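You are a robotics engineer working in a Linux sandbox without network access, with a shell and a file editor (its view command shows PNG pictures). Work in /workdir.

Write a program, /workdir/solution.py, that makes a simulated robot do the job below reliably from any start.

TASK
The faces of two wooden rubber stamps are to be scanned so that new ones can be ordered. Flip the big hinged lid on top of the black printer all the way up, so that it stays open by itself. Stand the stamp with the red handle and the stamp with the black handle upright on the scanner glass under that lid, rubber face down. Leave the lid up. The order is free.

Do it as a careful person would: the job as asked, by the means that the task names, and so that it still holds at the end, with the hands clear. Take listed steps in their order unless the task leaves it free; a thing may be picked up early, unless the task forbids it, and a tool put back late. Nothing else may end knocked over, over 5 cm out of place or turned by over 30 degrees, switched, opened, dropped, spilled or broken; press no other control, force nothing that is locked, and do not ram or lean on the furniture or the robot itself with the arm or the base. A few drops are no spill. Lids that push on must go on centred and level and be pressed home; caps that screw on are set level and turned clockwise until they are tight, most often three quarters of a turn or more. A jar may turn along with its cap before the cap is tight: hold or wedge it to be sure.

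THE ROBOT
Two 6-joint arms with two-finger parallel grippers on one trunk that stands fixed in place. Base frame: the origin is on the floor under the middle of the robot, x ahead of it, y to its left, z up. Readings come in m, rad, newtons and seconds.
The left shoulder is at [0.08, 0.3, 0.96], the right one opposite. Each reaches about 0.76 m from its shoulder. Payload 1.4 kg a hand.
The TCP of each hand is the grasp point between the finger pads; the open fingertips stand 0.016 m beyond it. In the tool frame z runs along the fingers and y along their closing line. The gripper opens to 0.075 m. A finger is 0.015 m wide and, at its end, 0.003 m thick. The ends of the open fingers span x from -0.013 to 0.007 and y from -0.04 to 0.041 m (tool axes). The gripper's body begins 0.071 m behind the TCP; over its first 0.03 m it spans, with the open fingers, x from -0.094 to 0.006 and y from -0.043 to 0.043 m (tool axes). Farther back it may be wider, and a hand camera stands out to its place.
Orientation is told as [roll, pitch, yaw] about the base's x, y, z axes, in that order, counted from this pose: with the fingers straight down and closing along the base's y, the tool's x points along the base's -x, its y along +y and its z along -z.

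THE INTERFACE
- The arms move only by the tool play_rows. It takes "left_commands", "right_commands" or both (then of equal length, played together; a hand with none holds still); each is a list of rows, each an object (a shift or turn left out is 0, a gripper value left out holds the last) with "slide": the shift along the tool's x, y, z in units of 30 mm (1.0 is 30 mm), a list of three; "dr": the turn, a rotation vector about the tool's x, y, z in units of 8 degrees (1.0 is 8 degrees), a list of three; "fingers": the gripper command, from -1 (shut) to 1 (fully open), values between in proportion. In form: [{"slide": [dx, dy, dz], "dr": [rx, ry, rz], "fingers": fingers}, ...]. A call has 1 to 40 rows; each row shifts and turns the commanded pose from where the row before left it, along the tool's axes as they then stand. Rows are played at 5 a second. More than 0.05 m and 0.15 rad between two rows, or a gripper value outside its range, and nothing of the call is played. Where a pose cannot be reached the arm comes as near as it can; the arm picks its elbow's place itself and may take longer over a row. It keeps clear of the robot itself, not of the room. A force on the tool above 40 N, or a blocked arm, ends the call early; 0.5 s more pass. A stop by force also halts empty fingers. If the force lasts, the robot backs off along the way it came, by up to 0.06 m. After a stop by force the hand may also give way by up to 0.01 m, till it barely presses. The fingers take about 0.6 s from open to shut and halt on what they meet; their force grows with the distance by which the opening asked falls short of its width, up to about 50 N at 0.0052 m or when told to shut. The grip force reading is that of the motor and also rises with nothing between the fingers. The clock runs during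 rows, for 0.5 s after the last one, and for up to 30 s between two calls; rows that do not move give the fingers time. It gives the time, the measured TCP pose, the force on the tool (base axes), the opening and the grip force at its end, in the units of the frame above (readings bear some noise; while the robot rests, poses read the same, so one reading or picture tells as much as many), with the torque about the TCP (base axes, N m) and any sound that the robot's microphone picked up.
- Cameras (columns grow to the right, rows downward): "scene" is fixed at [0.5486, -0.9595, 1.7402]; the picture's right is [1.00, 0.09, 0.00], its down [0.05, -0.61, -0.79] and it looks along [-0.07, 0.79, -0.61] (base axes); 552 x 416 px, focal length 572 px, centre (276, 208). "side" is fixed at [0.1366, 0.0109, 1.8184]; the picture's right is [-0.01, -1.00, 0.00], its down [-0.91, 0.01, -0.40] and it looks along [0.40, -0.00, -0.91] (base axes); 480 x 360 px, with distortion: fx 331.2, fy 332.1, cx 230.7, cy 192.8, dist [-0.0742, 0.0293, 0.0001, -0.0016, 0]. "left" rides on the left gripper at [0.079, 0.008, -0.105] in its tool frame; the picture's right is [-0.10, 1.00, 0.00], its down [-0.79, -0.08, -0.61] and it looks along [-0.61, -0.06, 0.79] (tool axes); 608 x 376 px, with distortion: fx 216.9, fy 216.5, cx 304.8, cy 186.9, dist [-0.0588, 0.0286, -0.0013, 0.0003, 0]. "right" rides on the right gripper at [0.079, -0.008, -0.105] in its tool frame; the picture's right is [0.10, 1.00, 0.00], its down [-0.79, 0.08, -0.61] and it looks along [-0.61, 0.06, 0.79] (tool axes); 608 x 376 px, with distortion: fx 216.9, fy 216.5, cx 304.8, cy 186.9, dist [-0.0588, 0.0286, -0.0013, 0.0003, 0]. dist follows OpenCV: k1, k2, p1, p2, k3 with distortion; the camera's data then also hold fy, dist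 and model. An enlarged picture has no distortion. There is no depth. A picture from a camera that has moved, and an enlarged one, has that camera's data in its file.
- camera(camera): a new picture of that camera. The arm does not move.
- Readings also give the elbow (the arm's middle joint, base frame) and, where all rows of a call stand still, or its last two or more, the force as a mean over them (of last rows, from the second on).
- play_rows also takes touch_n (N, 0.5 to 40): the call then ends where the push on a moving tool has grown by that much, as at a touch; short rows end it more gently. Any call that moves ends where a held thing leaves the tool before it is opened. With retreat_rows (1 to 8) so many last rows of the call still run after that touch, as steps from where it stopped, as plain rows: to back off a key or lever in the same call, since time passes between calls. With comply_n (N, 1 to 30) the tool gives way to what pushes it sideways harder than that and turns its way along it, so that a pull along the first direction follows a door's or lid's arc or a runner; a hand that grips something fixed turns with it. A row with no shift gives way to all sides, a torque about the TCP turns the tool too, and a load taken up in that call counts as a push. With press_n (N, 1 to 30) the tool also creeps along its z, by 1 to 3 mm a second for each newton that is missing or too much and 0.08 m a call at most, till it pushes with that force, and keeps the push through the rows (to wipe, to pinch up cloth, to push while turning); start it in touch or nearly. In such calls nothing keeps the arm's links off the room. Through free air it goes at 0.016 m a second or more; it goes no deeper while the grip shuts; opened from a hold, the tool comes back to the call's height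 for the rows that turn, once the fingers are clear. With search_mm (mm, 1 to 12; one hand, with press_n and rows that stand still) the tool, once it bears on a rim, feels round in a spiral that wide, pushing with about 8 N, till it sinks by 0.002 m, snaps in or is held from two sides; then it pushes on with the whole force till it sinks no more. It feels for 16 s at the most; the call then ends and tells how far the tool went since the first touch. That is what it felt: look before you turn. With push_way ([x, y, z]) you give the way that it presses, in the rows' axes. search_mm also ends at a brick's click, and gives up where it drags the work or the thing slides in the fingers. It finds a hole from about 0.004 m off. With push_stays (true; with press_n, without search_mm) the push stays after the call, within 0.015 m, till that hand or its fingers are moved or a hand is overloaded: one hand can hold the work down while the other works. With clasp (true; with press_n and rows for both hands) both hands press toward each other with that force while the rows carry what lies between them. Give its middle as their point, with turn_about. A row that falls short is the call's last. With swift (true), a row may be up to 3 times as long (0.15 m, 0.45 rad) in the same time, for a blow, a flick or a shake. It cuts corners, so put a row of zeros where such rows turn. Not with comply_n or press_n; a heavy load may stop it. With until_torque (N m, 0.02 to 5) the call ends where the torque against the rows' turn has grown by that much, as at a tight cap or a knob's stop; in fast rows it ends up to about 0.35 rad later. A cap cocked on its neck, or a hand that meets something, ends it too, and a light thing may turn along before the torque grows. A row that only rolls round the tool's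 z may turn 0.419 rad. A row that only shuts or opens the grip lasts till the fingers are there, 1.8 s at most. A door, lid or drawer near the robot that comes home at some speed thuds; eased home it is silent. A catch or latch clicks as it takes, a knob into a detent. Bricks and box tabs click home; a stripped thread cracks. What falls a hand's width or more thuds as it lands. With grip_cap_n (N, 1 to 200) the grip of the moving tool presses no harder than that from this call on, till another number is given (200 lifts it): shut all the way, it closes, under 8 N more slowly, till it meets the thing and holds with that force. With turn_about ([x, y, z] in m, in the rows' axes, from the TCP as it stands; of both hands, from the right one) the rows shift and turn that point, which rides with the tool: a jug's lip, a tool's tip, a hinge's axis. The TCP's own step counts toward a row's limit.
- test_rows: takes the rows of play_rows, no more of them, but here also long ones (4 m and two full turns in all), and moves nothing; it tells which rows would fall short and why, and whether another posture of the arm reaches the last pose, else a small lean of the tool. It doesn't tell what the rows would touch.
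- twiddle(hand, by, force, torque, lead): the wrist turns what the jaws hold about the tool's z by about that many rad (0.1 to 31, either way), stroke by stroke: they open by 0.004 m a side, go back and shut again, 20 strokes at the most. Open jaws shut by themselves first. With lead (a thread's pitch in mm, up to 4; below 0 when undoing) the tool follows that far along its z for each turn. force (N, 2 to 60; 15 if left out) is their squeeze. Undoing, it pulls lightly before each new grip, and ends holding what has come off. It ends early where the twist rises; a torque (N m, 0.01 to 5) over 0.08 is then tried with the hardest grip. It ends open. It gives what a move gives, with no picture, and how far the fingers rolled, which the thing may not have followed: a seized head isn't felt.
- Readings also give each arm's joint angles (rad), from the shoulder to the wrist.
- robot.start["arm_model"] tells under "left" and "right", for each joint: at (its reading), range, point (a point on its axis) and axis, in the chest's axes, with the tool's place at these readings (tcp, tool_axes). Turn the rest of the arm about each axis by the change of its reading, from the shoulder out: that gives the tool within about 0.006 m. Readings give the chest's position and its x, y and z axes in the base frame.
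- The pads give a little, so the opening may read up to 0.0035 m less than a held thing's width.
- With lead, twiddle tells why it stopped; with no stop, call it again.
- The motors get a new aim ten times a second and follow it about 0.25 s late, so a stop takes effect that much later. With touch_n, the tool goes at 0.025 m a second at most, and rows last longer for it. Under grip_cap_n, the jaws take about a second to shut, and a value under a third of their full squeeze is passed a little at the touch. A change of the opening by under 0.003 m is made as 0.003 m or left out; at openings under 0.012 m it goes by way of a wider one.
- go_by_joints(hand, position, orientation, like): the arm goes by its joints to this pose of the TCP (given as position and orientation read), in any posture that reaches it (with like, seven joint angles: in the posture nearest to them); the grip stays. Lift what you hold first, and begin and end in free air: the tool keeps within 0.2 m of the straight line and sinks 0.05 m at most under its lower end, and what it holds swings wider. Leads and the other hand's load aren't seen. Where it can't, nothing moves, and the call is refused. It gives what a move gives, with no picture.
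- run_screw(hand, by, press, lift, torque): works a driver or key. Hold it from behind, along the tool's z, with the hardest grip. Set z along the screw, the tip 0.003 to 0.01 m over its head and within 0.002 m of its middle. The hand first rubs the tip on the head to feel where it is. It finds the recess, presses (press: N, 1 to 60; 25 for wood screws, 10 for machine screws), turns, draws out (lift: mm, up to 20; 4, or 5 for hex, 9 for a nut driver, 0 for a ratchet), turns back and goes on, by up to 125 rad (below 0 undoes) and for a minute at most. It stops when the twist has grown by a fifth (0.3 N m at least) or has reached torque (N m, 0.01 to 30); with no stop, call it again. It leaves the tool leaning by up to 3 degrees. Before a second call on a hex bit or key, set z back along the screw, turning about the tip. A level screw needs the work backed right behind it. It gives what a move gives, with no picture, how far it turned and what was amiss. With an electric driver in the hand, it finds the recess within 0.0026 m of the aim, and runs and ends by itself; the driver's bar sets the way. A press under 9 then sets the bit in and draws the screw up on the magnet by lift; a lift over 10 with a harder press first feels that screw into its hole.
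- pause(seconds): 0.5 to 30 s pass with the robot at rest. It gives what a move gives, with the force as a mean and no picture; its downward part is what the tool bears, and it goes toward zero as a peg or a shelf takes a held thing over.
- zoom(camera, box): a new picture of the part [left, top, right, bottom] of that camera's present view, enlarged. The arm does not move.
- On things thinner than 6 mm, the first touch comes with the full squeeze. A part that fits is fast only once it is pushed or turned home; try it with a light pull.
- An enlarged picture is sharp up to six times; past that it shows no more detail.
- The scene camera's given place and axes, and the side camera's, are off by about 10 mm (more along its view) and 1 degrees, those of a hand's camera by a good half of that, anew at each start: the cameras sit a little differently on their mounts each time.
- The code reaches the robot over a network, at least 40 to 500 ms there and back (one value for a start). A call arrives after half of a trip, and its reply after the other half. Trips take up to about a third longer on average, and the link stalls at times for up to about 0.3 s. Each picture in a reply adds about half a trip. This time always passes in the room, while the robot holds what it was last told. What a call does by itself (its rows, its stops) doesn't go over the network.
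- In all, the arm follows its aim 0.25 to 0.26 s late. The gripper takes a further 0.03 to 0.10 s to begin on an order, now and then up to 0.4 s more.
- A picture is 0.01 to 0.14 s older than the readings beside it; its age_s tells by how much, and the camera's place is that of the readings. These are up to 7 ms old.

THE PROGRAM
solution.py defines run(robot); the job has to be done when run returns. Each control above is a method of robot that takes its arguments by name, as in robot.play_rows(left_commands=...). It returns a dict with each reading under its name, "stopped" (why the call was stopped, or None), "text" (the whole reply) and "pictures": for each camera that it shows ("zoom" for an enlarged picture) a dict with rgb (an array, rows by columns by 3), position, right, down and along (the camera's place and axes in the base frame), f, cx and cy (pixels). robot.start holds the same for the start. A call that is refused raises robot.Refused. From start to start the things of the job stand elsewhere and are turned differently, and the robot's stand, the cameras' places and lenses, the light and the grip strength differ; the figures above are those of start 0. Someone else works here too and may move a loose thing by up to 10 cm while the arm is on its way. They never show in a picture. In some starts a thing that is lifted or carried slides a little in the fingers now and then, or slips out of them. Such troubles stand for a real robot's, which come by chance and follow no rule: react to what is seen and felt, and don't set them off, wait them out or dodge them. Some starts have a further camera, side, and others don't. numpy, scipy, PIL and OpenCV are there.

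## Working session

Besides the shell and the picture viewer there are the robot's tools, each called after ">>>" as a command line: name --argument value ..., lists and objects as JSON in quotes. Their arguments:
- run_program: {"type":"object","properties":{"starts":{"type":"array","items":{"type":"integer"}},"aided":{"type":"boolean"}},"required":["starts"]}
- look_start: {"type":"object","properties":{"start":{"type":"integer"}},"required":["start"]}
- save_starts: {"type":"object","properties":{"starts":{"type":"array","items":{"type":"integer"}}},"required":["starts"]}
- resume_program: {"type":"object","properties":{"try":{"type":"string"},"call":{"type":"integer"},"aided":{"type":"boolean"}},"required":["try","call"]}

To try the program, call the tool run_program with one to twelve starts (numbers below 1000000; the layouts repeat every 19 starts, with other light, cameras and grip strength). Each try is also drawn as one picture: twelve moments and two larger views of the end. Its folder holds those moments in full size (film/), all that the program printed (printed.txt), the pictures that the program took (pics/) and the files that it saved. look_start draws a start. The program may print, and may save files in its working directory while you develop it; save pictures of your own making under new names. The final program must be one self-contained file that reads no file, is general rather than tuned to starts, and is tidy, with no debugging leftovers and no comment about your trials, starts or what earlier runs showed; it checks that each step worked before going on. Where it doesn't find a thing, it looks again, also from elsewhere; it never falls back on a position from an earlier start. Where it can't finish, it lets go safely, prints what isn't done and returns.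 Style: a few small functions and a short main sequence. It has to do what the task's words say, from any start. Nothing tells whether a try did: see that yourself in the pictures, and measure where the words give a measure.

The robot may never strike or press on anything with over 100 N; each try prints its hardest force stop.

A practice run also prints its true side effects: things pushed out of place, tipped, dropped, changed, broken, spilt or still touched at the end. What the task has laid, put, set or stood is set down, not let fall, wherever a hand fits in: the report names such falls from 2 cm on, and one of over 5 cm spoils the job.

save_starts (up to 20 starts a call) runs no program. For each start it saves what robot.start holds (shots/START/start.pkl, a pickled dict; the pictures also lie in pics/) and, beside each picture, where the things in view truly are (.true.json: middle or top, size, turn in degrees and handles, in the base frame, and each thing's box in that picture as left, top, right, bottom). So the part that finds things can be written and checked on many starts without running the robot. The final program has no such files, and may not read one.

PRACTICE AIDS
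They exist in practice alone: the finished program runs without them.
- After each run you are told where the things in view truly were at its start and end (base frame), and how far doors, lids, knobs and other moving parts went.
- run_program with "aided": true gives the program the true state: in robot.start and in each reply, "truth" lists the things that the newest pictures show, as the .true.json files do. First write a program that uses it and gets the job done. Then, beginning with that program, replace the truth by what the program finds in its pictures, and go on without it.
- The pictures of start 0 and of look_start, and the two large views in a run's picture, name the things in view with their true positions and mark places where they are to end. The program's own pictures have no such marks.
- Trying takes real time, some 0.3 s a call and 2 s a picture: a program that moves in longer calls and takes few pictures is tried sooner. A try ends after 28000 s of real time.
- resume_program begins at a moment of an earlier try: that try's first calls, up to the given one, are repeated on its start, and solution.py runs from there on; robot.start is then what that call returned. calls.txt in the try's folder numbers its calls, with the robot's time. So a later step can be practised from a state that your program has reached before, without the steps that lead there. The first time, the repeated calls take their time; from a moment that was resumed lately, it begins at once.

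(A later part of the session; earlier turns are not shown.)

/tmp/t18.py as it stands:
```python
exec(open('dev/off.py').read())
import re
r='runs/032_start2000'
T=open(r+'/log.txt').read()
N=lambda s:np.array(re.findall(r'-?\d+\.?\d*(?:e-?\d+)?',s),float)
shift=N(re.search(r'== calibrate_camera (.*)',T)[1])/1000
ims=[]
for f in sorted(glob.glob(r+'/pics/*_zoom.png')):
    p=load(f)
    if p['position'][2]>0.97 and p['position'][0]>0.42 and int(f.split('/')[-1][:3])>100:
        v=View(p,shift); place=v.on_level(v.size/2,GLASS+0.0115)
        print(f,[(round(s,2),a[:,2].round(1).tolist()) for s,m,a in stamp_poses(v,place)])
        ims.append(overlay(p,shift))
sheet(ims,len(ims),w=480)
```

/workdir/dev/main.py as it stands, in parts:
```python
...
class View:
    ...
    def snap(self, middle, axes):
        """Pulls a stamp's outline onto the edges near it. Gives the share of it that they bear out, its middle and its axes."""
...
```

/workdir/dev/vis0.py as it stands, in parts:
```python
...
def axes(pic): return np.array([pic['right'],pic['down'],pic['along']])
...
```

```bash
cd /workdir && sed -n 300,440p dev/main.py; cat dev/off.py
```

```text
            if score > best[0]:
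                best = score, place + (np.array(shift) - margin) @ self.axes[:2] / self.scale(place)
        return best[1]

    def silhouette(self, middle, axes):
        """Points along a stamp's outline in its own axes, their outward normals in the picture, and which are wood."""
        shapes = [self.pixels(middle + part @ axes.T).astype(np.float32) for part in STAMP_PARTS]
        orders, found = [cv2.convexHull(shape, returnPoints=False)[:, 0] for shape in shapes], []
        for part, shape, order in zip(STAMP_PARTS, shapes, orders):
            others = [s[o] for s, o in zip(shapes, orders) if s is not shape]
            for a, b in zip(order, np.roll(order, -1)):
                edge, length = shape[b] - shape[a], np.linalg.norm(shape[b] - shape[a])
                for share in np.arange(3, min(length, 600), 6) / length:
                    if all(cv2.pointPolygonTest(o, (shape[a] + share * edge).tolist(), True) < -2 for o in others):
                        found.append([*part[a] + share * (part[b] - part[a]), *edge[::-1] * [1, -1] / length, shape is shapes[0]])
        found = np.reshape(found, (-1, 6))
        return found[:, :3], found[:, 3:5], found[:, 5] > 0

    def edges(self, pixels, normals, wooden, reach):
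        """For each pixel the clearest edge near it along its normal, and how far it can be trusted."""
        layers, steps = np.dstack([np.log(self.rgb + 10), self.woodiness]), np.linspace(-1, 1, 41)
        lines = pixels[:, None] + normals[:, None] * steps[:, None] * reach
        inner, outer = (cv2.remap(layers, (lines + side * normals[:, None]).astype(np.float32), None, cv2.INTER_LINEAR,
                                  borderMode=cv2.BORDER_REPLICATE) for side in (-2, 2))
        jumps = np.where(wooden[:, None], (inner - outer)[..., 3].clip(0), np.linalg.norm((inner - outer)[..., :3], axis=2))
        best = np.arange(len(lines)), (jumps * (1 - 0.5 * steps ** 2)).argmax(1)
        return lines[best], (jumps[best] / 0.3).clip(0, 1)

    def snap(self, middle, axes):
        """Pulls a stamp's outline onto the edges near it. Gives the share of it that they bear out, its middle and its axes."""
        for reach in np.array([0.005, 0.004, 0.003, 0.002, 0.002]) * self.scale(middle):
            points, normals, wooden = self.silhouette(middle, axes)
            if min(wooden.sum(), (~wooden).sum()) < 5:
                return 0, middle, axes
            edges, trust = self.edges(self.pixels(middle + points @ axes.T), normals, wooden, reach)

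            def gaps(x):
                moved = self.pixels(middle + x[:3] + points @ (cv2.Rodrigues(x[3:])[0] @ axes).T)
                return np.r_[trust * ((moved - edges) * normals).sum(1), x[3:] / 0.05]

            best = least_squares(gaps, np.zeros(6), loss="cauchy", f_scale=reach / 8, x_scale=[0.01] * 3 + [0.2] * 3, max_nfev=15)
            middle, axes = middle + best.x[:3], cv2.Rodrigues(best.x[3:])[0] @ axes
        good = (np.abs(best.fun[:-3]) < 0.0007 * self.scale(middle) * trust) & (trust > 0.5)
        return (good[wooden].mean() + good[~wooden].mean()) / 2, middle, axes


def outlines(mask, least, thinnest=3):
    """Outlines of the mask's patches of at least that many pixels, without thin spurs, the largest first."""
    brush = cv2.getStructuringElement(cv2.MORPH_ELLIPSE if thinnest > 3 else cv2.MORPH_RECT, (thinnest, thinnest))
    mask = cv2.morphologyEx(mask.astype(np.uint8), cv2.MORPH_OPEN, brush)
    found = cv2.findContours(mask, cv2.RETR_EXTERNAL, cv2.CHAIN_APPROX_NONE)[0]
    return sorted((c[:, 0] for c in found if cv2.contourArea(c) >= least), key=cv2.contourArea, reverse=True)


def calibrate_camera(arm):
    """Measures how the camera sits on its mount, from the open fingertips seen against the wall."""
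    for yaw in (10, 25, 0):
        arm.move([0.42, 0.33, 1.0], aim(yaw, 65), opening=0.075)
        view, (place, axes) = arm.look(), arm.pose()
        tips = place + np.array([[0.005, -0.039, 0.016], [0.005, 0.039, 0.016]]) @ axes.T
        across = []
        for u, v in view.pixels(tips).astype(int):
            window = view.rgb[v - 30:v + 30, u - 30:u + 30, 1]
            rows, columns = np.nonzero(window < (np.median(window[0]) + window.min()) / 2)
            end = rows <= rows.min() + 2
            way = view.ray([u - 30 + columns[end].mean(), v - 30 + rows.min()])
            across.append(np.eye(3) - np.outer(way, way))
        shift = np.linalg.solve(sum(across), sum(a @ (tip - view.place) for a, tip in zip(across, tips)))
        if np.linalg.norm(shift) < 0.02 and np.linalg.norm(across[0] @ (tips[0] - view.place - shift)) < 0.002:
            arm.lens_shift = view.axes @ shift
            return


def find_label(view):
    """The outline of the bright label with the orange heading on the black lid, or None."""
    red, _, blue = view.rgb.transpose(2, 0, 1)
    orange = blue < 0.75 * red
    for level in (130, 100, 170, 75):
        for outline in outlines(red > level, 20):
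            area = cv2.contourArea(outline) / view.scale(view.on_level(outline.mean(0), LID)) ** 2
            if 1.5e-4 < area < 4e-3:
                inside, around = view.ring(outline, -1, 0), view.ring(outline, 2, 4 + len(outline) / 40)
                on_black = np.percentile(red[around], 80) < 0.5 * np.median(red[inside]) and orange[around].mean() < 0.1
                if on_black and 0.1 < orange[inside].mean() < 0.6:
                    return outline
    return None


def printer_frame(arm, middle, axes):
    """The printer's frame from the label's fitted pose, whose lean shows the error in the hand's own."""
    yaw = (np.degrees(np.arctan2(axes[1, 0], axes[0, 0])) + 90) % 180 - 90
    level = Rotation.align_vectors([UP], [axes[:, 2]])[0].as_matrix()
    origin = arm.at() + level @ (middle - arm.at()) - spin("z", yaw) @ LABEL_AT
    return Frame([origin[0], origin[1], LID], yaw)


def find_printer(arm):
    """Spots the label from afar and then measures it from close by."""
    for place, yaw, tilt in [((0.42, 0.22, 1.05), -30, 45), ((0.42, 0.08, 1.08), -25, 40), ((0.45, 0.3, 1.1), 0, 35),
                             ((0.42, 0.0, 1.1), -50, 45)]:
        arm.stand_by(place, yaw, tilt)
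        view = arm.look()
        outline = find_label(view)
        if outline is None:
            continue
        label = view.on_level(outline.mean(0), LID)
        yaw = arm.bearing(label)
        arm.stand_by(label - 0.03 * heading(yaw) + 0.1 * UP, yaw, 38)
        view = arm.look()
        outline = find_label(view)
        if outline is None:
            continue
        label = view.on_level(outline.mean(0), LID)
        view = arm.look(view.box(label, 0.045))
        outline = find_label(view)
        if outline is not None:
            middle, axes, misfit = view.fit(outline, LABEL_HALF, label, [spin("z", a) for a in (-30, 0, 30)])
            if misfit < 0.0006:
                return printer_frame(arm, middle, axes)
    raise Unfinished("the printer's lid was not found")


def stamp_poses(view, place):
    """Fits of a stamp, first standing and then lying, to the wood that is seen in the direction of `place`."""
    distance, thick = np.linalg.norm(place - view.place), int(0.0035 * view.scale(place)) | 1
    for poses, thinnest, handicap in (STANDING, 3, 0), (STANDING, thick, 0), (LYING, 3, 0.07):
        found = outlines(view.wood, 1e-4 * view.scale(place) ** 2, thinnest)
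        for outline in sorted(found, key=lambda o: np.linalg.norm(o.mean(0) - view.pixels(place)))[:1]:
            guess = view.place + view.ray(outline.mean(0)) * distance
            for pose in poses:
                middle, axes, misfit = view.fit(outline, BLOCK_HALF, guess, [pose])
                if misfit < 0.001 and np.linalg.norm(middle - guess) < 0.5 * distance:
                    score, middle, axes = view.snap(middle, axes)
                    yield score - handicap, middle, axes


def measure_stamp(view, place):
    """The stamp whose block is seen in the direction of `place`, or None."""
    best, stamp = 0.6, None
    for score, middle, axes in stamp_poses(view, place):
        if score > best:
import json, glob, pickle, sys, os
exec(open('dev/main.py').read())
np.set_printoptions(precision=4, suppress=True, linewidth=220)
def load(f):
    j=json.load(open(f.replace('.png','.json')))
    j=j.get('camera',j) if isinstance(j.get('camera'),dict) else j
    p={k:(np.array(v) if isinstance(v,list) else v) for k,v in j.items()}
    p['rgb']=cv2.imread(f)[...,::-1].copy(); return p
def overlay(p,shift=np.zeros(3)):
    v=View(p,shift); im=(255*(p['rgb']/255)**0.7).astype(np.uint8)
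    for m,c in ((v.wood,(0,255,0)),(v.red,(255,0,255))):
        cv2.drawContours(im,[o[:,None] for o in outlines(m,30)],-1,c,1)
    return im
def sheet(ims,cols,w=400,out='/tmp/m.png'):
    ims=[cv2.resize(np.ascontiguousarray(i[::-1,::-1]),(w,w*376//608),interpolation=cv2.INTER_AREA) for i in ims]
    while len(ims)%cols: ims.append(ims[0]*0)
    cv2.imwrite(out,np.vstack([np.hstack(ims[i:i+cols]) for i in range(0,len(ims),cols)])[...,::-1])
```

```bash
cd /workdir && python3 - <<'E'
s=open('dev/main.py').read()
old="""                    score, middle, axes = view.snap(middle, axes)
                    yield score - handicap, middle, axes
"""
new="""                    score, middle, axes = view.snap(middle, axes)
                    if axes[2, 2] > 0.9 or -0.42 < axes[2, 2] < 0.15:
                        yield score - handicap, middle, axes
"""
assert old in s
s=s.replace(old,new)
old='''"""Fits of a stamp, first standing and then lying, to the wood that is seen in the direction of `place`."""'''
new='''"""Fits of a stamp at rest, first standing and then lying, to the wood that is seen in the direction of `place`."""'''
assert old in s
s=s.replace(old,new)
open('dev/main.py','w').write(s)
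E
cp dev/main.py dev/main_v8.py; python3 /tmp/t18.py; cat dev/main.py dev/wrap.py > solution.py; python3 -c "import solution" ; rm -f log.txt
```

```text
runs/032_start2000/pics/129_zoom.png [(np.float64(0.72), [0.1, -0.0, 1.0]), (np.float64(0.71), [0.1, -0.0, 1.0]), (np.float64(0.72), [0.1, -0.0, 1.0]), (np.float64(0.72), [0.1, -0.0, 1.0]), (np.float64(0.71), [0.1, -0.0, 1.0]), (np.float64(0.28), [-0.9, 0.4, 0.1]), (np.float64(0.28), [-0.9, 0.4, 0.1]), (np.float64(0.66), [0.1, -0.0, 1.0])]
runs/032_start2000/pics/189_zoom.png [(np.float64(0.8), [0.1, -0.0, 1.0]), (np.float64(0.8), [0.1, -0.0, 1.0]), (np.float64(0.81), [0.1, -0.0, 1.0]), (np.float64(0.81), [0.1, -0.0, 1.0]), (np.float64(0.44), [0.7, -0.8, 0.1]), (np.float64(0.47), [0.7, -0.7, 0.1]), (np.float64(0.41), [0.7, -0.7, 0.1]), (np.float64(0.43), [0.7, -0.7, 0.1]), (np.float64(0.22), [-0.7, 0.7, 0.1]), (np.float64(0.21), [-0.0, -1.0, -0.3]), (np.float64(0.21), [-0.0, -1.0, -0.3])]
runs/032_start2000/pics/190_zoom.png [(np.float64(0.91), [0.0, -0.0, 1.0]), (np.float64(0.91), [0.0, -0.0, 1.0]), (np.float64(0.91), [0.0, -0.0, 1.0]), (np.float64(0.91), [0.0, -0.0, 1.0]), (np.float64(0.91), [0.0, -0.0, 1.0]), (np.float64(0.91), [0.0, -0.0, 1.0]), (np.float64(0.84), [0.0, -0.0, 1.0]), (np.float64(0.36), [-0.9, 0.3, -0.3]), (np.float64(0.36), [-0.9, 0.3, -0.3]), (np.float64(0.36), [-0.9, 0.3, -0.3]), (np.float64(0.36), [-0.9, 0.3, -0.3])]
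```

>>> run_program --starts '[2000,2008,2007,62,69,75]' --aided true

```text
start 2000: the program ran to its end; ended at 191 s after 147 calls; force stops 1, the hardest at 40 N; side effects: none; picture: runs/041_start2000/film.png
truly, at the start (base frame, m): scanner lid middle [0.714, -0.07, 0.855], turned to -0.0 degrees (shut 0.0, open 88.0); paid stamp middle [0.593, 0.191, 0.754], turned 108.0 degrees; scanner glass top [0.713, -0.07, 0.842], turned -90.0 degrees; true copy stamp middle [0.501, 0.214, 0.754], turned -96.0 degrees; printer power key middle [0.611, -0.254, 0.864], slid to -0.0 (shut 0.0, open 0.002); printer copy key middle [0.637, -0.254, 0.864], slid to -0.0 (shut 0.0, open 0.002); handwritten note middle [0.595, -0.404, 0.75], its own corners [[0.502, -0.452, 0.75], [0.676, -0.471, 0.75], [0.688, -0.356, 0.75], [0.514, -0.338, 0.75]], 100% lying open; printer test page key middle [0.663, -0.254, 0.864], slid to -0.0 (shut 0.0, open 0.002); paper slip middle [0.474, -0.095, 0.72], its own corners [[0.465, -0.145, 0.72], [0.524, -0.08, 0.72], [0.484, -0.044, 0.72], [0.425, -0.109, 0.72]], 100% lying open; printer output flap middle [0.585, -0.102, 0.787], turned to 0.0 degrees (shut 0.0, open 88.0); printer head cleaning key middle [0.689, -0.254, 0.864], slid to -0.0 (shut 0.0, open 0.002); usb lead middle [0.594, -0.543, 0.768]; paper cassette middle [0.659, -0.102, 0.734], slid to 0.0 (shut 0.0, open 0.165); calculator zero key middle [0.511, -0.637, 0.781], slid to -0.0 (shut 0.0, open 0.002); wad of copy paper middle [0.673, -0.102, 0.733], turned -90.0 degrees; calculator point key middle [0.53, -0.64, 0.781], slid to -0.0 (shut 0.0, open 0.002)
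truly, at the end (base frame, m): scanner lid middle [0.838, -0.068, 0.987], turned to 88.0 degrees (shut 0.0, open 88.0); paid stamp middle [0.693, 0.018, 0.876], turned 95.0 degrees; scanner glass top [0.723, -0.069, 0.842], turned -90.0 degrees; true copy stamp middle [0.661, -0.042, 0.876], turned -115.0 degrees; printer power key middle [0.621, -0.253, 0.864], slid to -0.0 (shut 0.0, open 0.002); printer copy key middle [0.647, -0.253, 0.864], slid to -0.0 (shut 0.0, open 0.002); printer test page key middle [0.673, -0.253, 0.864], slid to -0.0 (shut 0.0, open 0.002); handwritten note middle [0.595, -0.404, 0.75], its own corners [[0.502, -0.452, 0.75], [0.676, -0.47, 0.75], [0.688, -0.356, 0.75], [0.514, -0.338, 0.75]], 100% lying open; printer head cleaning key middle [0.699, -0.253, 0.864], slid to -0.0 (shut 0.0, open 0.002); paper slip middle [0.474, -0.095, 0.72], its own corners [[0.465, -0.145, 0.72], [0.524, -0.08, 0.72], [0.484, -0.044, 0.72], [0.425, -0.109, 0.72]], 100% lying open; printer output flap middle [0.595, -0.101, 0.787], turned to 0.0 degrees (shut 0.0, open 88.0); usb lead middle [0.594, -0.543, 0.768]; calculator zero key middle [0.511, -0.637, 0.781], slid to -0.0 (shut 0.0, open 0.002); calculator point key middle [0.53, -0.64, 0.781], slid to -0.0 (shut 0.0, open 0.002); power strip switch middle [0.717, -0.425, 0.783], turned to 12.0 degrees (shut -12.0, open 12.0); calculator double zero key middle [0.507, -0.657, 0.781], slid to -0.0 (shut 0.0, open 0.002)
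truly, parts that move: scanner lid turns from 0 (shut) to 88 (open) degrees: -0 at the start, -0 to 88 on the way, 88 at the end; printer power key slides from 0 (shut) to 2 (open) mm: -0 at the start, -0 to -0 on the way, -0 at the end; printer copy key slides from 0 (shut) to 2 (open) mm: -0 at the start, -0 to -0 on the way, -0 at the end; printer test page key slides from 0 (shut) to 2 (open) mm: -0 at the start, -0 to -0 on the way, -0 at the end; printer output flap turns from 0 (shut) to 88 (open) degrees: 0 at the start, 0 to 0 on the way, 0 at the end; printer head cleaning key slides from 0 (shut) to 2 (open) mm: -0 at the start, -0 to -0 on the way, -0 at the end; paper cassette slides from 0 (shut) to 165 (open) mm: 0 at the start, 0 to 0 on the way, 0 at the end; calculator zero key slides from 0 (shut) to 2 (open) mm: -0 at the start, -0 to -0 on the way, -0 at the end

start 2008: the program ran to its end; ended at 272 s after 158 calls; force stops 0; side effects: none; picture: runs/041_start2008/film.png
truly, at the start (base frame, m): scanner lid middle [0.664, -0.12, 0.855], turned to -0.0 degrees (shut 0.0, open 88.0); paid stamp middle [0.402, 0.121, 0.754], turned -138.0 degrees; scanner glass top [0.663, -0.12, 0.842], turned -90.0 degrees; true copy stamp middle [0.499, 0.304, 0.754], turned -42.0 degrees; printer power key middle [0.561, -0.304, 0.864], slid to -0.0 (shut 0.0, open 0.002); printer copy key middle [0.587, -0.304, 0.864], slid to -0.0 (shut 0.0, open 0.002); printer output flap middle [0.535, -0.152, 0.787], turned to 0.0 degrees (shut 0.0, open 88.0); paper slip middle [0.424, -0.145, 0.72], its own corners [[0.415, -0.195, 0.72], [0.474, -0.13, 0.72], [0.434, -0.094, 0.72], [0.375, -0.159, 0.72]], 100% lying open; handwritten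 note middle [0.545, -0.454, 0.75], its own corners [[0.452, -0.502, 0.75], [0.626, -0.521, 0.75], [0.638, -0.406, 0.75], [0.464, -0.388, 0.75]], 100% lying open; paper cassette middle [0.609, -0.152, 0.734], slid to 0.0 (shut 0.0, open 0.165); wad of copy paper middle [0.623, -0.152, 0.733], turned -90.0 degrees; power strip switch middle [0.667, -0.481, 0.783], turned to 12.0 degrees (shut -12.0, open 12.0); usb lead middle [0.544, -0.593, 0.768]; printer middle [0.681, -0.152, 0.794], turned -90.0 degrees; printer cord middle [0.73, -0.388, 0.763]; printer plug middle [0.711, -0.471, 0.784], turned 12.0 degrees
truly, at the end (base frame, m): scanner lid middle [0.788, -0.119, 0.987], turned to 88.0 degrees (shut 0.0, open 88.0); paid stamp middle [0.652, -0.044, 0.876], turned -138.0 degrees; scanner glass top [0.673, -0.119, 0.842], turned -90.0 degrees; true copy stamp middle [0.615, -0.1, 0.876], turned -77.0 degrees; printer power key middle [0.571, -0.303, 0.864], slid to -0.0 (shut 0.0, open 0.002); printer copy key middle [0.597, -0.303, 0.864], slid to -0.0 (shut 0.0, open 0.002); printer test page key middle [0.623, -0.303, 0.864], slid to -0.0 (shut 0.0, open 0.002); printer head cleaning key middle [0.649, -0.303, 0.864], slid to -0.0 (shut 0.0, open 0.002); printer output flap middle [0.545, -0.151, 0.787], turned to 0.0 degrees (shut 0.0, open 88.0); handwritten note middle [0.545, -0.454, 0.75], its own corners [[0.452, -0.502, 0.75], [0.626, -0.521, 0.75], [0.638, -0.406, 0.75], [0.464, -0.388, 0.75]], 100% lying open; paper slip middle [0.424, -0.145, 0.72], its own corners [[0.415, -0.195, 0.72], [0.474, -0.13, 0.72], [0.434, -0.094, 0.72], [0.375, -0.159, 0.72]], 100% lying open; usb lead middle [0.544, -0.593, 0.768]; power strip switch middle [0.667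, -0.475, 0.783], turned to 12.0 degrees (shut -12.0, open 12.0); paper cassette middle [0.619, -0.151, 0.734], slid to 0.0 (shut 0.0, open 0.165); wad of copy paper middle [0.633, -0.151, 0.733], turned -90.0 degrees; printer plug middle [0.712, -0.467, 0.784], turned 9.0 degrees
truly, parts that move: scanner lid turns from 0 (shut) to 88 (open) degrees: -0 at the start, -0 to 88 on the way, 88 at the end; printer power key slides from 0 (shut) to 2 (open) mm: -0 at the start, -0 to -0 on the way, -0 at the end; printer copy key slides from 0 (shut) to 2 (open) mm: -0 at the start, -0 to -0 on the way, -0 at the end; printer output flap turns from 0 (shut) to 88 (open) degrees: 0 at the start, 0 to 0 on the way, 0 at the end; paper cassette slides from 0 (shut) to 165 (open) mm: 0 at the start, 0 to 0 on the way, 0 at the end; power strip switch turns from -12 (shut) to 12 (open) degrees: 12 at the start, 12 to 12 on the way, 12 at the end; printer test page key slides from 0 (shut) to 2 (open) mm: -0 at the start, -0 to -0 on the way, -0 at the end; printer head cleaning key slides from 0 (shut) to 2 (open) mm: -0 at the start, -0 to -0 on the way, -0 at the end

start 2007: the program ran to its end; ended at 212 s after 136 calls; force stops 0; side effects: none; picture: runs/041_start2007/film.png
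truly, at the start (base frame, m): scanner lid middle [0.614, -0.07, 0.855], turned to -0.0 degrees (shut 0.0, open 88.0); paid stamp middle [0.348, 0.164, 0.754], turned -153.0 degrees; scanner glass top [0.613, -0.07, 0.842], turned -90.0 degrees; true copy stamp middle [0.504, 0.362, 0.754], turned -147.0 degrees; printer power key middle [0.511, -0.254, 0.864], slid to -0.0 (shut 0.0, open 0.002); printer copy key middle [0.537, -0.254, 0.864], slid to -0.0 (shut 0.0, open 0.002); printer test page key middle [0.563, -0.254, 0.864], slid to -0.0 (shut 0.0, open 0.002); printer head cleaning key middle [0.589, -0.254, 0.864], slid to -0.0 (shut 0.0, open 0.002); handwritten note middle [0.495, -0.404, 0.75], its own corners [[0.402, -0.452, 0.75], [0.576, -0.471, 0.75], [0.588, -0.356, 0.75], [0.414, -0.338, 0.75]], 100% lying open; printer output flap middle [0.485, -0.102, 0.787], turned to 0.0 degrees (shut 0.0, open 88.0); paper slip middle [0.374, -0.095, 0.72], its own corners [[0.365, -0.145, 0.72], [0.424, -0.08, 0.72], [0.384, -0.044, 0.72], [0.325, -0.109, 0.72]], 100% lying open; power strip switch middle [0.617, -0.431, 0.783], turned to 12.0 degrees (shut -12.0, open 12.0); usb lead middle [0.494, -0.543, 0.768]; paper cassette middle [0.559, -0.102, 0.734], slid to 0.0 (shut 0.0, open 0.165); wad of copy paper middle [0.573, -0.102, 0.733], turned -90.0 degrees; printer plug middle [0.661, -0.421, 0.784], turned 12.0 degrees
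truly, at the end (base frame, m): scanner lid middle [0.734, -0.069, 0.987], turned to 88.0 degrees (shut 0.0, open 88.0); paid stamp middle [0.62, 0.003, 0.876], turned 168.0 degrees; scanner glass top [0.619, -0.067, 0.842], turned -91.0 degrees; true copy stamp middle [0.579, -0.053, 0.876], turned 171.0 degrees; printer power key middle [0.512, -0.248, 0.864], slid to -0.0 (shut 0.0, open 0.002); printer copy key middle [0.538, -0.249, 0.864], slid to -0.0 (shut 0.0, open 0.002); printer test page key middle [0.564, -0.25, 0.864], slid to -0.0 (shut 0.0, open 0.002); printer head cleaning key middle [0.59, -0.25, 0.864], slid to -0.0 (shut 0.0, open 0.002); handwritten note middle [0.495, -0.404, 0.75], its own corners [[0.402, -0.452, 0.75], [0.576, -0.471, 0.75], [0.588, -0.356, 0.75], [0.414, -0.338, 0.75]], 100% lying open; printer output flap middle [0.491, -0.096, 0.787], turned to 0.0 degrees (shut 0.0, open 88.0); usb lead middle [0.494, -0.543, 0.768]; power strip switch middle [0.617, -0.431, 0.783], turned to 12.0 degrees (shut -12.0, open 12.0); paper slip middle [0.374, -0.095, 0.72], its own corners [[0.365, -0.145, 0.72], [0.424, -0.08, 0.72], [0.384, -0.044, 0.72], [0.325, -0.109, 0.72]], 100% lying open; printer plug middle [0.661, -0.421, 0.784], turned 12.0 degrees; power strip middle [0.661, -0.421, 0.765], turned 12.0 degrees; calculator zero key middle [0.411, -0.637, 0.781], slid to -0.0 (shut 0.0, open 0.002)
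truly, parts that move: scanner lid turns from 0 (shut) to 88 (open) degrees: -0 at the start, -0 to 88 on the way, 88 at the end; printer power key slides from 0 (shut) to 2 (open) mm: -0 at the start, -0 to -0 on the way, -0 at the end; printer copy key slides from 0 (shut) to 2 (open) mm: -0 at the start, -0 to -0 on the way, -0 at the end; printer test page key slides from 0 (shut) to 2 (open) mm: -0 at the start, -0 to -0 on the way, -0 at the end; printer head cleaning key slides from 0 (shut) to 2 (open) mm: -0 at the start, -0 to -0 on the way, -0 at the end; printer output flap turns from 0 (shut) to 88 (open) degrees: 0 at the start, 0 to 0 on the way, 0 at the end; power strip switch turns from -12 (shut) to 12 (open) degrees: 12 at the start, 12 to 12 on the way, 12 at the end; paper cassette slides from 0 (shut) to 165 (open) mm: 0 at the start, 0 to 0 on the way, 0 at the end

start 62: the program ran to its end; ended at 208 s after 147 calls; force stops 0; side effects: none; picture: runs/041_start62/film.png
truly, at the start (base frame, m): scanner lid middle [0.714, -0.07, 0.855], turned to -0.0 degrees (shut 0.0, open 88.0); paid stamp middle [0.593, 0.191, 0.754], turned 108.0 degrees; scanner glass top [0.713, -0.07, 0.842], turned -90.0 degrees; true copy stamp middle [0.501, 0.214, 0.754], turned -96.0 degrees; printer power key middle [0.611, -0.254, 0.864], slid to -0.0 (shut 0.0, open 0.002); printer copy key middle [0.637, -0.254, 0.864], slid to -0.0 (shut 0.0, open 0.002); handwritten note middle [0.595, -0.404, 0.75], its own corners [[0.502, -0.452, 0.75], [0.676, -0.471, 0.75], [0.688, -0.356, 0.75], [0.514, -0.338, 0.75]], 100% lying open; printer test page key middle [0.663, -0.254, 0.864], slid to -0.0 (shut 0.0, open 0.002); paper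 slip middle [0.474, -0.095, 0.72], its own corners [[0.465, -0.145, 0.72], [0.524, -0.08, 0.72], [0.484, -0.044, 0.72], [0.425, -0.109, 0.72]], 100% lying open; printer output flap middle [0.585, -0.102, 0.787], turned to 0.0 degrees (shut 0.0, open 88.0); printer head cleaning key middle [0.689, -0.254, 0.864], slid to -0.0 (shut 0.0, open 0.002); usb lead middle [0.594, -0.543, 0.768]; power strip switch middle [0.717, -0.431, 0.783], turned to 12.0 degrees (shut -12.0, open 12.0); paper cassette middle [0.659, -0.102, 0.734], slid to 0.0 (shut 0.0, open 0.165); calculator zero key middle [0.511, -0.637, 0.781], slid to -0.0 (shut 0.0, open 0.002); wad of copy paper middle [0.673, -0.102, 0.733], turned -90.0 degrees
truly, at the end (base frame, m): scanner lid middle [0.838, -0.069, 0.987], turned to 88.0 degrees (shut 0.0, open 88.0); paid stamp middle [0.692, 0.015, 0.876], turned 95.0 degrees; scanner glass top [0.723, -0.069, 0.842], turned -90.0 degrees; true copy stamp middle [0.663, -0.048, 0.876], turned -115.0 degrees; printer power key middle [0.621, -0.253, 0.864], slid to -0.0 (shut 0.0, open 0.002); printer copy key middle [0.647, -0.253, 0.864], slid to -0.0 (shut 0.0, open 0.002); printer test page key middle [0.673, -0.253, 0.864], slid to -0.0 (shut 0.0, open 0.002); handwritten note middle [0.595, -0.404, 0.75], its own corners [[0.502, -0.452, 0.75], [0.676, -0.47, 0.75], [0.688, -0.356, 0.75], [0.514, -0.338, 0.75]], 100% lying open; printer head cleaning key middle [0.699, -0.253, 0.864], slid to -0.0 (shut 0.0, open 0.002); paper slip middle [0.474, -0.095, 0.72], its own corners [[0.465, -0.145, 0.72], [0.524, -0.08, 0.72], [0.484, -0.044, 0.72], [0.425, -0.109, 0.72]], 100% lying open; printer output flap middle [0.595, -0.101, 0.787], turned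 to 0.0 degrees (shut 0.0, open 88.0); usb lead middle [0.594, -0.543, 0.768]; calculator zero key middle [0.511, -0.637, 0.781], slid to -0.0 (shut 0.0, open 0.002); power strip switch middle [0.717, -0.425, 0.783], turned to 12.0 degrees (shut -12.0, open 12.0); calculator point key middle [0.53, -0.64, 0.781], slid to -0.0 (shut 0.0, open 0.002); calculator double zero key middle [0.507, -0.657, 0.781], slid to -0.0 (shut 0.0, open 0.002)
truly, parts that move: scanner lid turns from 0 (shut) to 88 (open) degrees: -0 at the start, -0 to 88 on the way, 88 at the end; printer power key slides from 0 (shut) to 2 (open) mm: -0 at the start, -0 to -0 on the way, -0 at the end; printer copy key slides from 0 (shut) to 2 (open) mm: -0 at the start, -0 to -0 on the way, -0 at the end; printer test page key slides from 0 (shut) to 2 (open) mm: -0 at the start, -0 to -0 on the way, -0 at the end; printer output flap turns from 0 (shut) to 88 (open) degrees: 0 at the start, 0 to 0 on the way, 0 at the end; printer head cleaning key slides from 0 (shut) to 2 (open) mm: -0 at the start, -0 to -0 on the way, -0 at the end; power strip switch turns from -12 (shut) to 12 (open) degrees: 12 at the start, 12 to 12 on the way, 12 at the end; paper cassette slides from 0 (shut) to 165 (open) mm: 0 at the start, 0 to 0 on the way, 0 at the end

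start 69: the program ran to its end; ended at 209 s after 138 calls; force stops 0; side effects: none; picture: runs/041_start69/film.png
truly, at the start (base frame, m): scanner lid middle [0.614, -0.07, 0.855], turned to -0.0 degrees (shut 0.0, open 88.0); paid stamp middle [0.348, 0.164, 0.754], turned -153.0 degrees; scanner glass top [0.613, -0.07, 0.842], turned -90.0 degrees; true copy stamp middle [0.504, 0.362, 0.754], turned -147.0 degrees; printer power key middle [0.511, -0.254, 0.864], slid to -0.0 (shut 0.0, open 0.002); printer copy key middle [0.537, -0.254, 0.864], slid to -0.0 (shut 0.0, open 0.002); printer test page key middle [0.563, -0.254, 0.864], slid to -0.0 (shut 0.0, open 0.002); handwritten note middle [0.495, -0.404, 0.75], its own corners [[0.402, -0.452, 0.75], [0.576, -0.471, 0.75], [0.588, -0.356, 0.75], [0.414, -0.338, 0.75]], 100% lying open; printer head cleaning key middle [0.589, -0.254, 0.864], slid to -0.0 (shut 0.0, open 0.002); printer output flap middle [0.485, -0.102, 0.787], turned to 0.0 degrees (shut 0.0, open 88.0); paper slip middle [0.374, -0.095, 0.72], its own corners [[0.365, -0.145, 0.72], [0.424, -0.08, 0.72], [0.384, -0.044, 0.72], [0.325, -0.109, 0.72]], 100% lying open; power strip switch middle [0.617, -0.431, 0.783], turned to 12.0 degrees (shut -12.0, open 12.0); usb lead middle [0.494, -0.543, 0.768]; paper cassette middle [0.559, -0.102, 0.734], slid to 0.0 (shut 0.0, open 0.165); wad of copy paper middle [0.573, -0.102, 0.733], turned -90.0 degrees; printer plug middle [0.661, -0.421, 0.784], turned 12.0 degrees
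truly, at the end (base frame, m): scanner lid middle [0.734, -0.069, 0.987], turned to 88.0 degrees (shut 0.0, open 88.0); paid stamp middle [0.621, 0.007, 0.876], turned 169.0 degrees; scanner glass top [0.62, -0.067, 0.842], turned -91.0 degrees; true copy stamp middle [0.586, -0.052, 0.876], turned 171.0 degrees; printer power key middle [0.514, -0.249, 0.864], slid to -0.0 (shut 0.0, open 0.002); printer copy key middle [0.54, -0.25, 0.864], slid to -0.0 (shut 0.0, open 0.002); printer test page key middle [0.566, -0.25, 0.864], slid to -0.0 (shut 0.0, open 0.002); printer head cleaning key middle [0.592, -0.251, 0.864], slid to -0.0 (shut 0.0, open 0.002); handwritten note middle [0.495, -0.404, 0.75], its own corners [[0.402, -0.452, 0.75], [0.576, -0.471, 0.75], [0.588, -0.356, 0.75], [0.414, -0.338, 0.75]], 100% lying open; printer output flap middle [0.492, -0.097, 0.787], turned to 0.0 degrees (shut 0.0, open 88.0); usb lead middle [0.494, -0.543, 0.768]; power strip switch middle [0.617, -0.431, 0.783], turned to 12.0 degrees (shut -12.0, open 12.0); paper slip middle [0.374, -0.095, 0.72], its own corners [[0.365, -0.145, 0.72], [0.424, -0.08, 0.72], [0.384, -0.044, 0.72], [0.325, -0.109, 0.72]], 100% lying open; printer plug middle [0.661, -0.421, 0.784], turned 12.0 degrees; power strip middle [0.661, -0.421, 0.765], turned 12.0 degrees; calculator zero key middle [0.411, -0.637, 0.781], slid to -0.0 (shut 0.0, open 0.002)
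truly, parts that move: scanner lid turns from 0 (shut) to 88 (open) degrees: -0 at the start, -0 to 88 on the way, 88 at the end; printer power key slides from 0 (shut) to 2 (open) mm: -0 at the start, -0 to -0 on the way, -0 at the end; printer copy key slides from 0 (shut) to 2 (open) mm: -0 at the start, -0 to -0 on the way, -0 at the end; printer test page key slides from 0 (shut) to 2 (open) mm: -0 at the start, -0 to -0 on the way, -0 at the end; printer head cleaning key slides from 0 (shut) to 2 (open) mm: -0 at the start, -0 to -0 on the way, -0 at the end; printer output flap turns from 0 (shut) to 88 (open) degrees: 0 at the start, 0 to 0 on the way, 0 at the end; power strip switch turns from -12 (shut) to 12 (open) degrees: 12 at the start, 12 to 12 on the way, 12 at the end; paper cassette slides from 0 (shut) to 165 (open) mm: 0 at the start, 0 to 0 on the way, 0 at the end

start 75: the program ran to its end; ended at 251 s after 164 calls; force stops 0; side effects: none; picture: runs/041_start75/film.png
truly, at the start (base frame, m): scanner lid middle [0.714, -0.07, 0.855], turned to -0.0 degrees (shut 0.0, open 88.0); paid stamp middle [0.399, 0.13, 0.754], turned 163.0 degrees; scanner glass top [0.713, -0.07, 0.842], turned -90.0 degrees; true copy stamp middle [0.473, 0.164, 0.754], turned 128.0 degrees; printer power key middle [0.611, -0.254, 0.864], slid to -0.0 (shut 0.0, open 0.002); printer copy key middle [0.637, -0.254, 0.864], slid to -0.0 (shut 0.0, open 0.002); handwritten note middle [0.595, -0.404, 0.75], its own corners [[0.502, -0.452, 0.75], [0.676, -0.471, 0.75], [0.688, -0.356, 0.75], [0.514, -0.338, 0.75]], 100% lying open; printer test page key middle [0.663, -0.254, 0.864], slid to -0.0 (shut 0.0, open 0.002); paper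 slip middle [0.474, -0.095, 0.72], its own corners [[0.465, -0.145, 0.72], [0.524, -0.08, 0.72], [0.484, -0.044, 0.72], [0.425, -0.109, 0.72]], 100% lying open; printer output flap middle [0.585, -0.102, 0.787], turned to 0.0 degrees (shut 0.0, open 88.0); printer head cleaning key middle [0.689, -0.254, 0.864], slid to -0.0 (shut 0.0, open 0.002); usb lead middle [0.594, -0.543, 0.768]; power strip switch middle [0.717, -0.431, 0.783], turned to 12.0 degrees (shut -12.0, open 12.0); paper cassette middle [0.659, -0.102, 0.734], slid to 0.0 (shut 0.0, open 0.165); calculator zero key middle [0.511, -0.637, 0.781], slid to -0.0 (shut 0.0, open 0.002); wad of copy paper middle [0.673, -0.102, 0.733], turned -90.0 degrees
truly, at the end (base frame, m): scanner lid middle [0.837, -0.07, 0.987], turned to 87.5 degrees (shut 0.0, open 88.0); paid stamp middle [0.664, -0.042, 0.876], turned -177.0 degrees; scanner glass top [0.723, -0.07, 0.842], turned -90.0 degrees; true copy stamp middle [0.702, 0.021, 0.876], turned 122.0 degrees; printer power key middle [0.621, -0.254, 0.864], slid to -0.0 (shut 0.0, open 0.002); printer copy key middle [0.647, -0.254, 0.864], slid to -0.0 (shut 0.0, open 0.002); printer test page key middle [0.673, -0.254, 0.864], slid to -0.0 (shut 0.0, open 0.002); handwritten note middle [0.595, -0.404, 0.75], its own corners [[0.502, -0.452, 0.75], [0.676, -0.47, 0.75], [0.688, -0.356, 0.75], [0.514, -0.338, 0.75]], 100% lying open; printer head cleaning key middle [0.699, -0.254, 0.864], slid to -0.0 (shut 0.0, open 0.002); paper slip middle [0.474, -0.095, 0.72], its own corners [[0.465, -0.145, 0.72], [0.524, -0.08, 0.72], [0.484, -0.044, 0.72], [0.425, -0.109, 0.72]], 100% lying open; printer output flap middle [0.595, -0.102, 0.787], turned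 to 0.0 degrees (shut 0.0, open 88.0); usb lead middle [0.594, -0.543, 0.768]; calculator zero key middle [0.511, -0.637, 0.781], slid to -0.0 (shut 0.0, open 0.002); calculator point key middle [0.53, -0.64, 0.781], slid to -0.0 (shut 0.0, open 0.002); power strip switch middle [0.717, -0.426, 0.783], turned to 12.0 degrees (shut -12.0, open 12.0); calculator double zero key middle [0.507, -0.657, 0.781], slid to -0.0 (shut 0.0, open 0.002)
truly, parts that move: scanner lid turns from 0 (shut) to 88 (open) degrees: -0 at the start, -0 to 87.6 on the way, 87.5 at the end; printer power key slides from 0 (shut) to 2 (open) mm: -0 at the start, -0 to -0 on the way, -0 at the end; printer copy key slides from 0 (shut) to 2 (open) mm: -0 at the start, -0 to -0 on the way, -0 at the end; printer test page key slides from 0 (shut) to 2 (open) mm: -0 at the start, -0 to -0 on the way, -0 at the end; printer output flap turns from 0 (shut) to 88 (open) degrees: 0 at the start, 0 to 0 on the way, 0 at the end; printer head cleaning key slides from 0 (shut) to 2 (open) mm: -0 at the start, -0 to -0 on the way, -0 at the end; power strip switch turns from -12 (shut) to 12 (open) degrees: 12 at the start, 12 to 12 on the way, 12 at the end; paper cassette slides from 0 (shut) to 165 (open) mm: 0 at the start, 0 to 0 on the way, 0 at the end
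```

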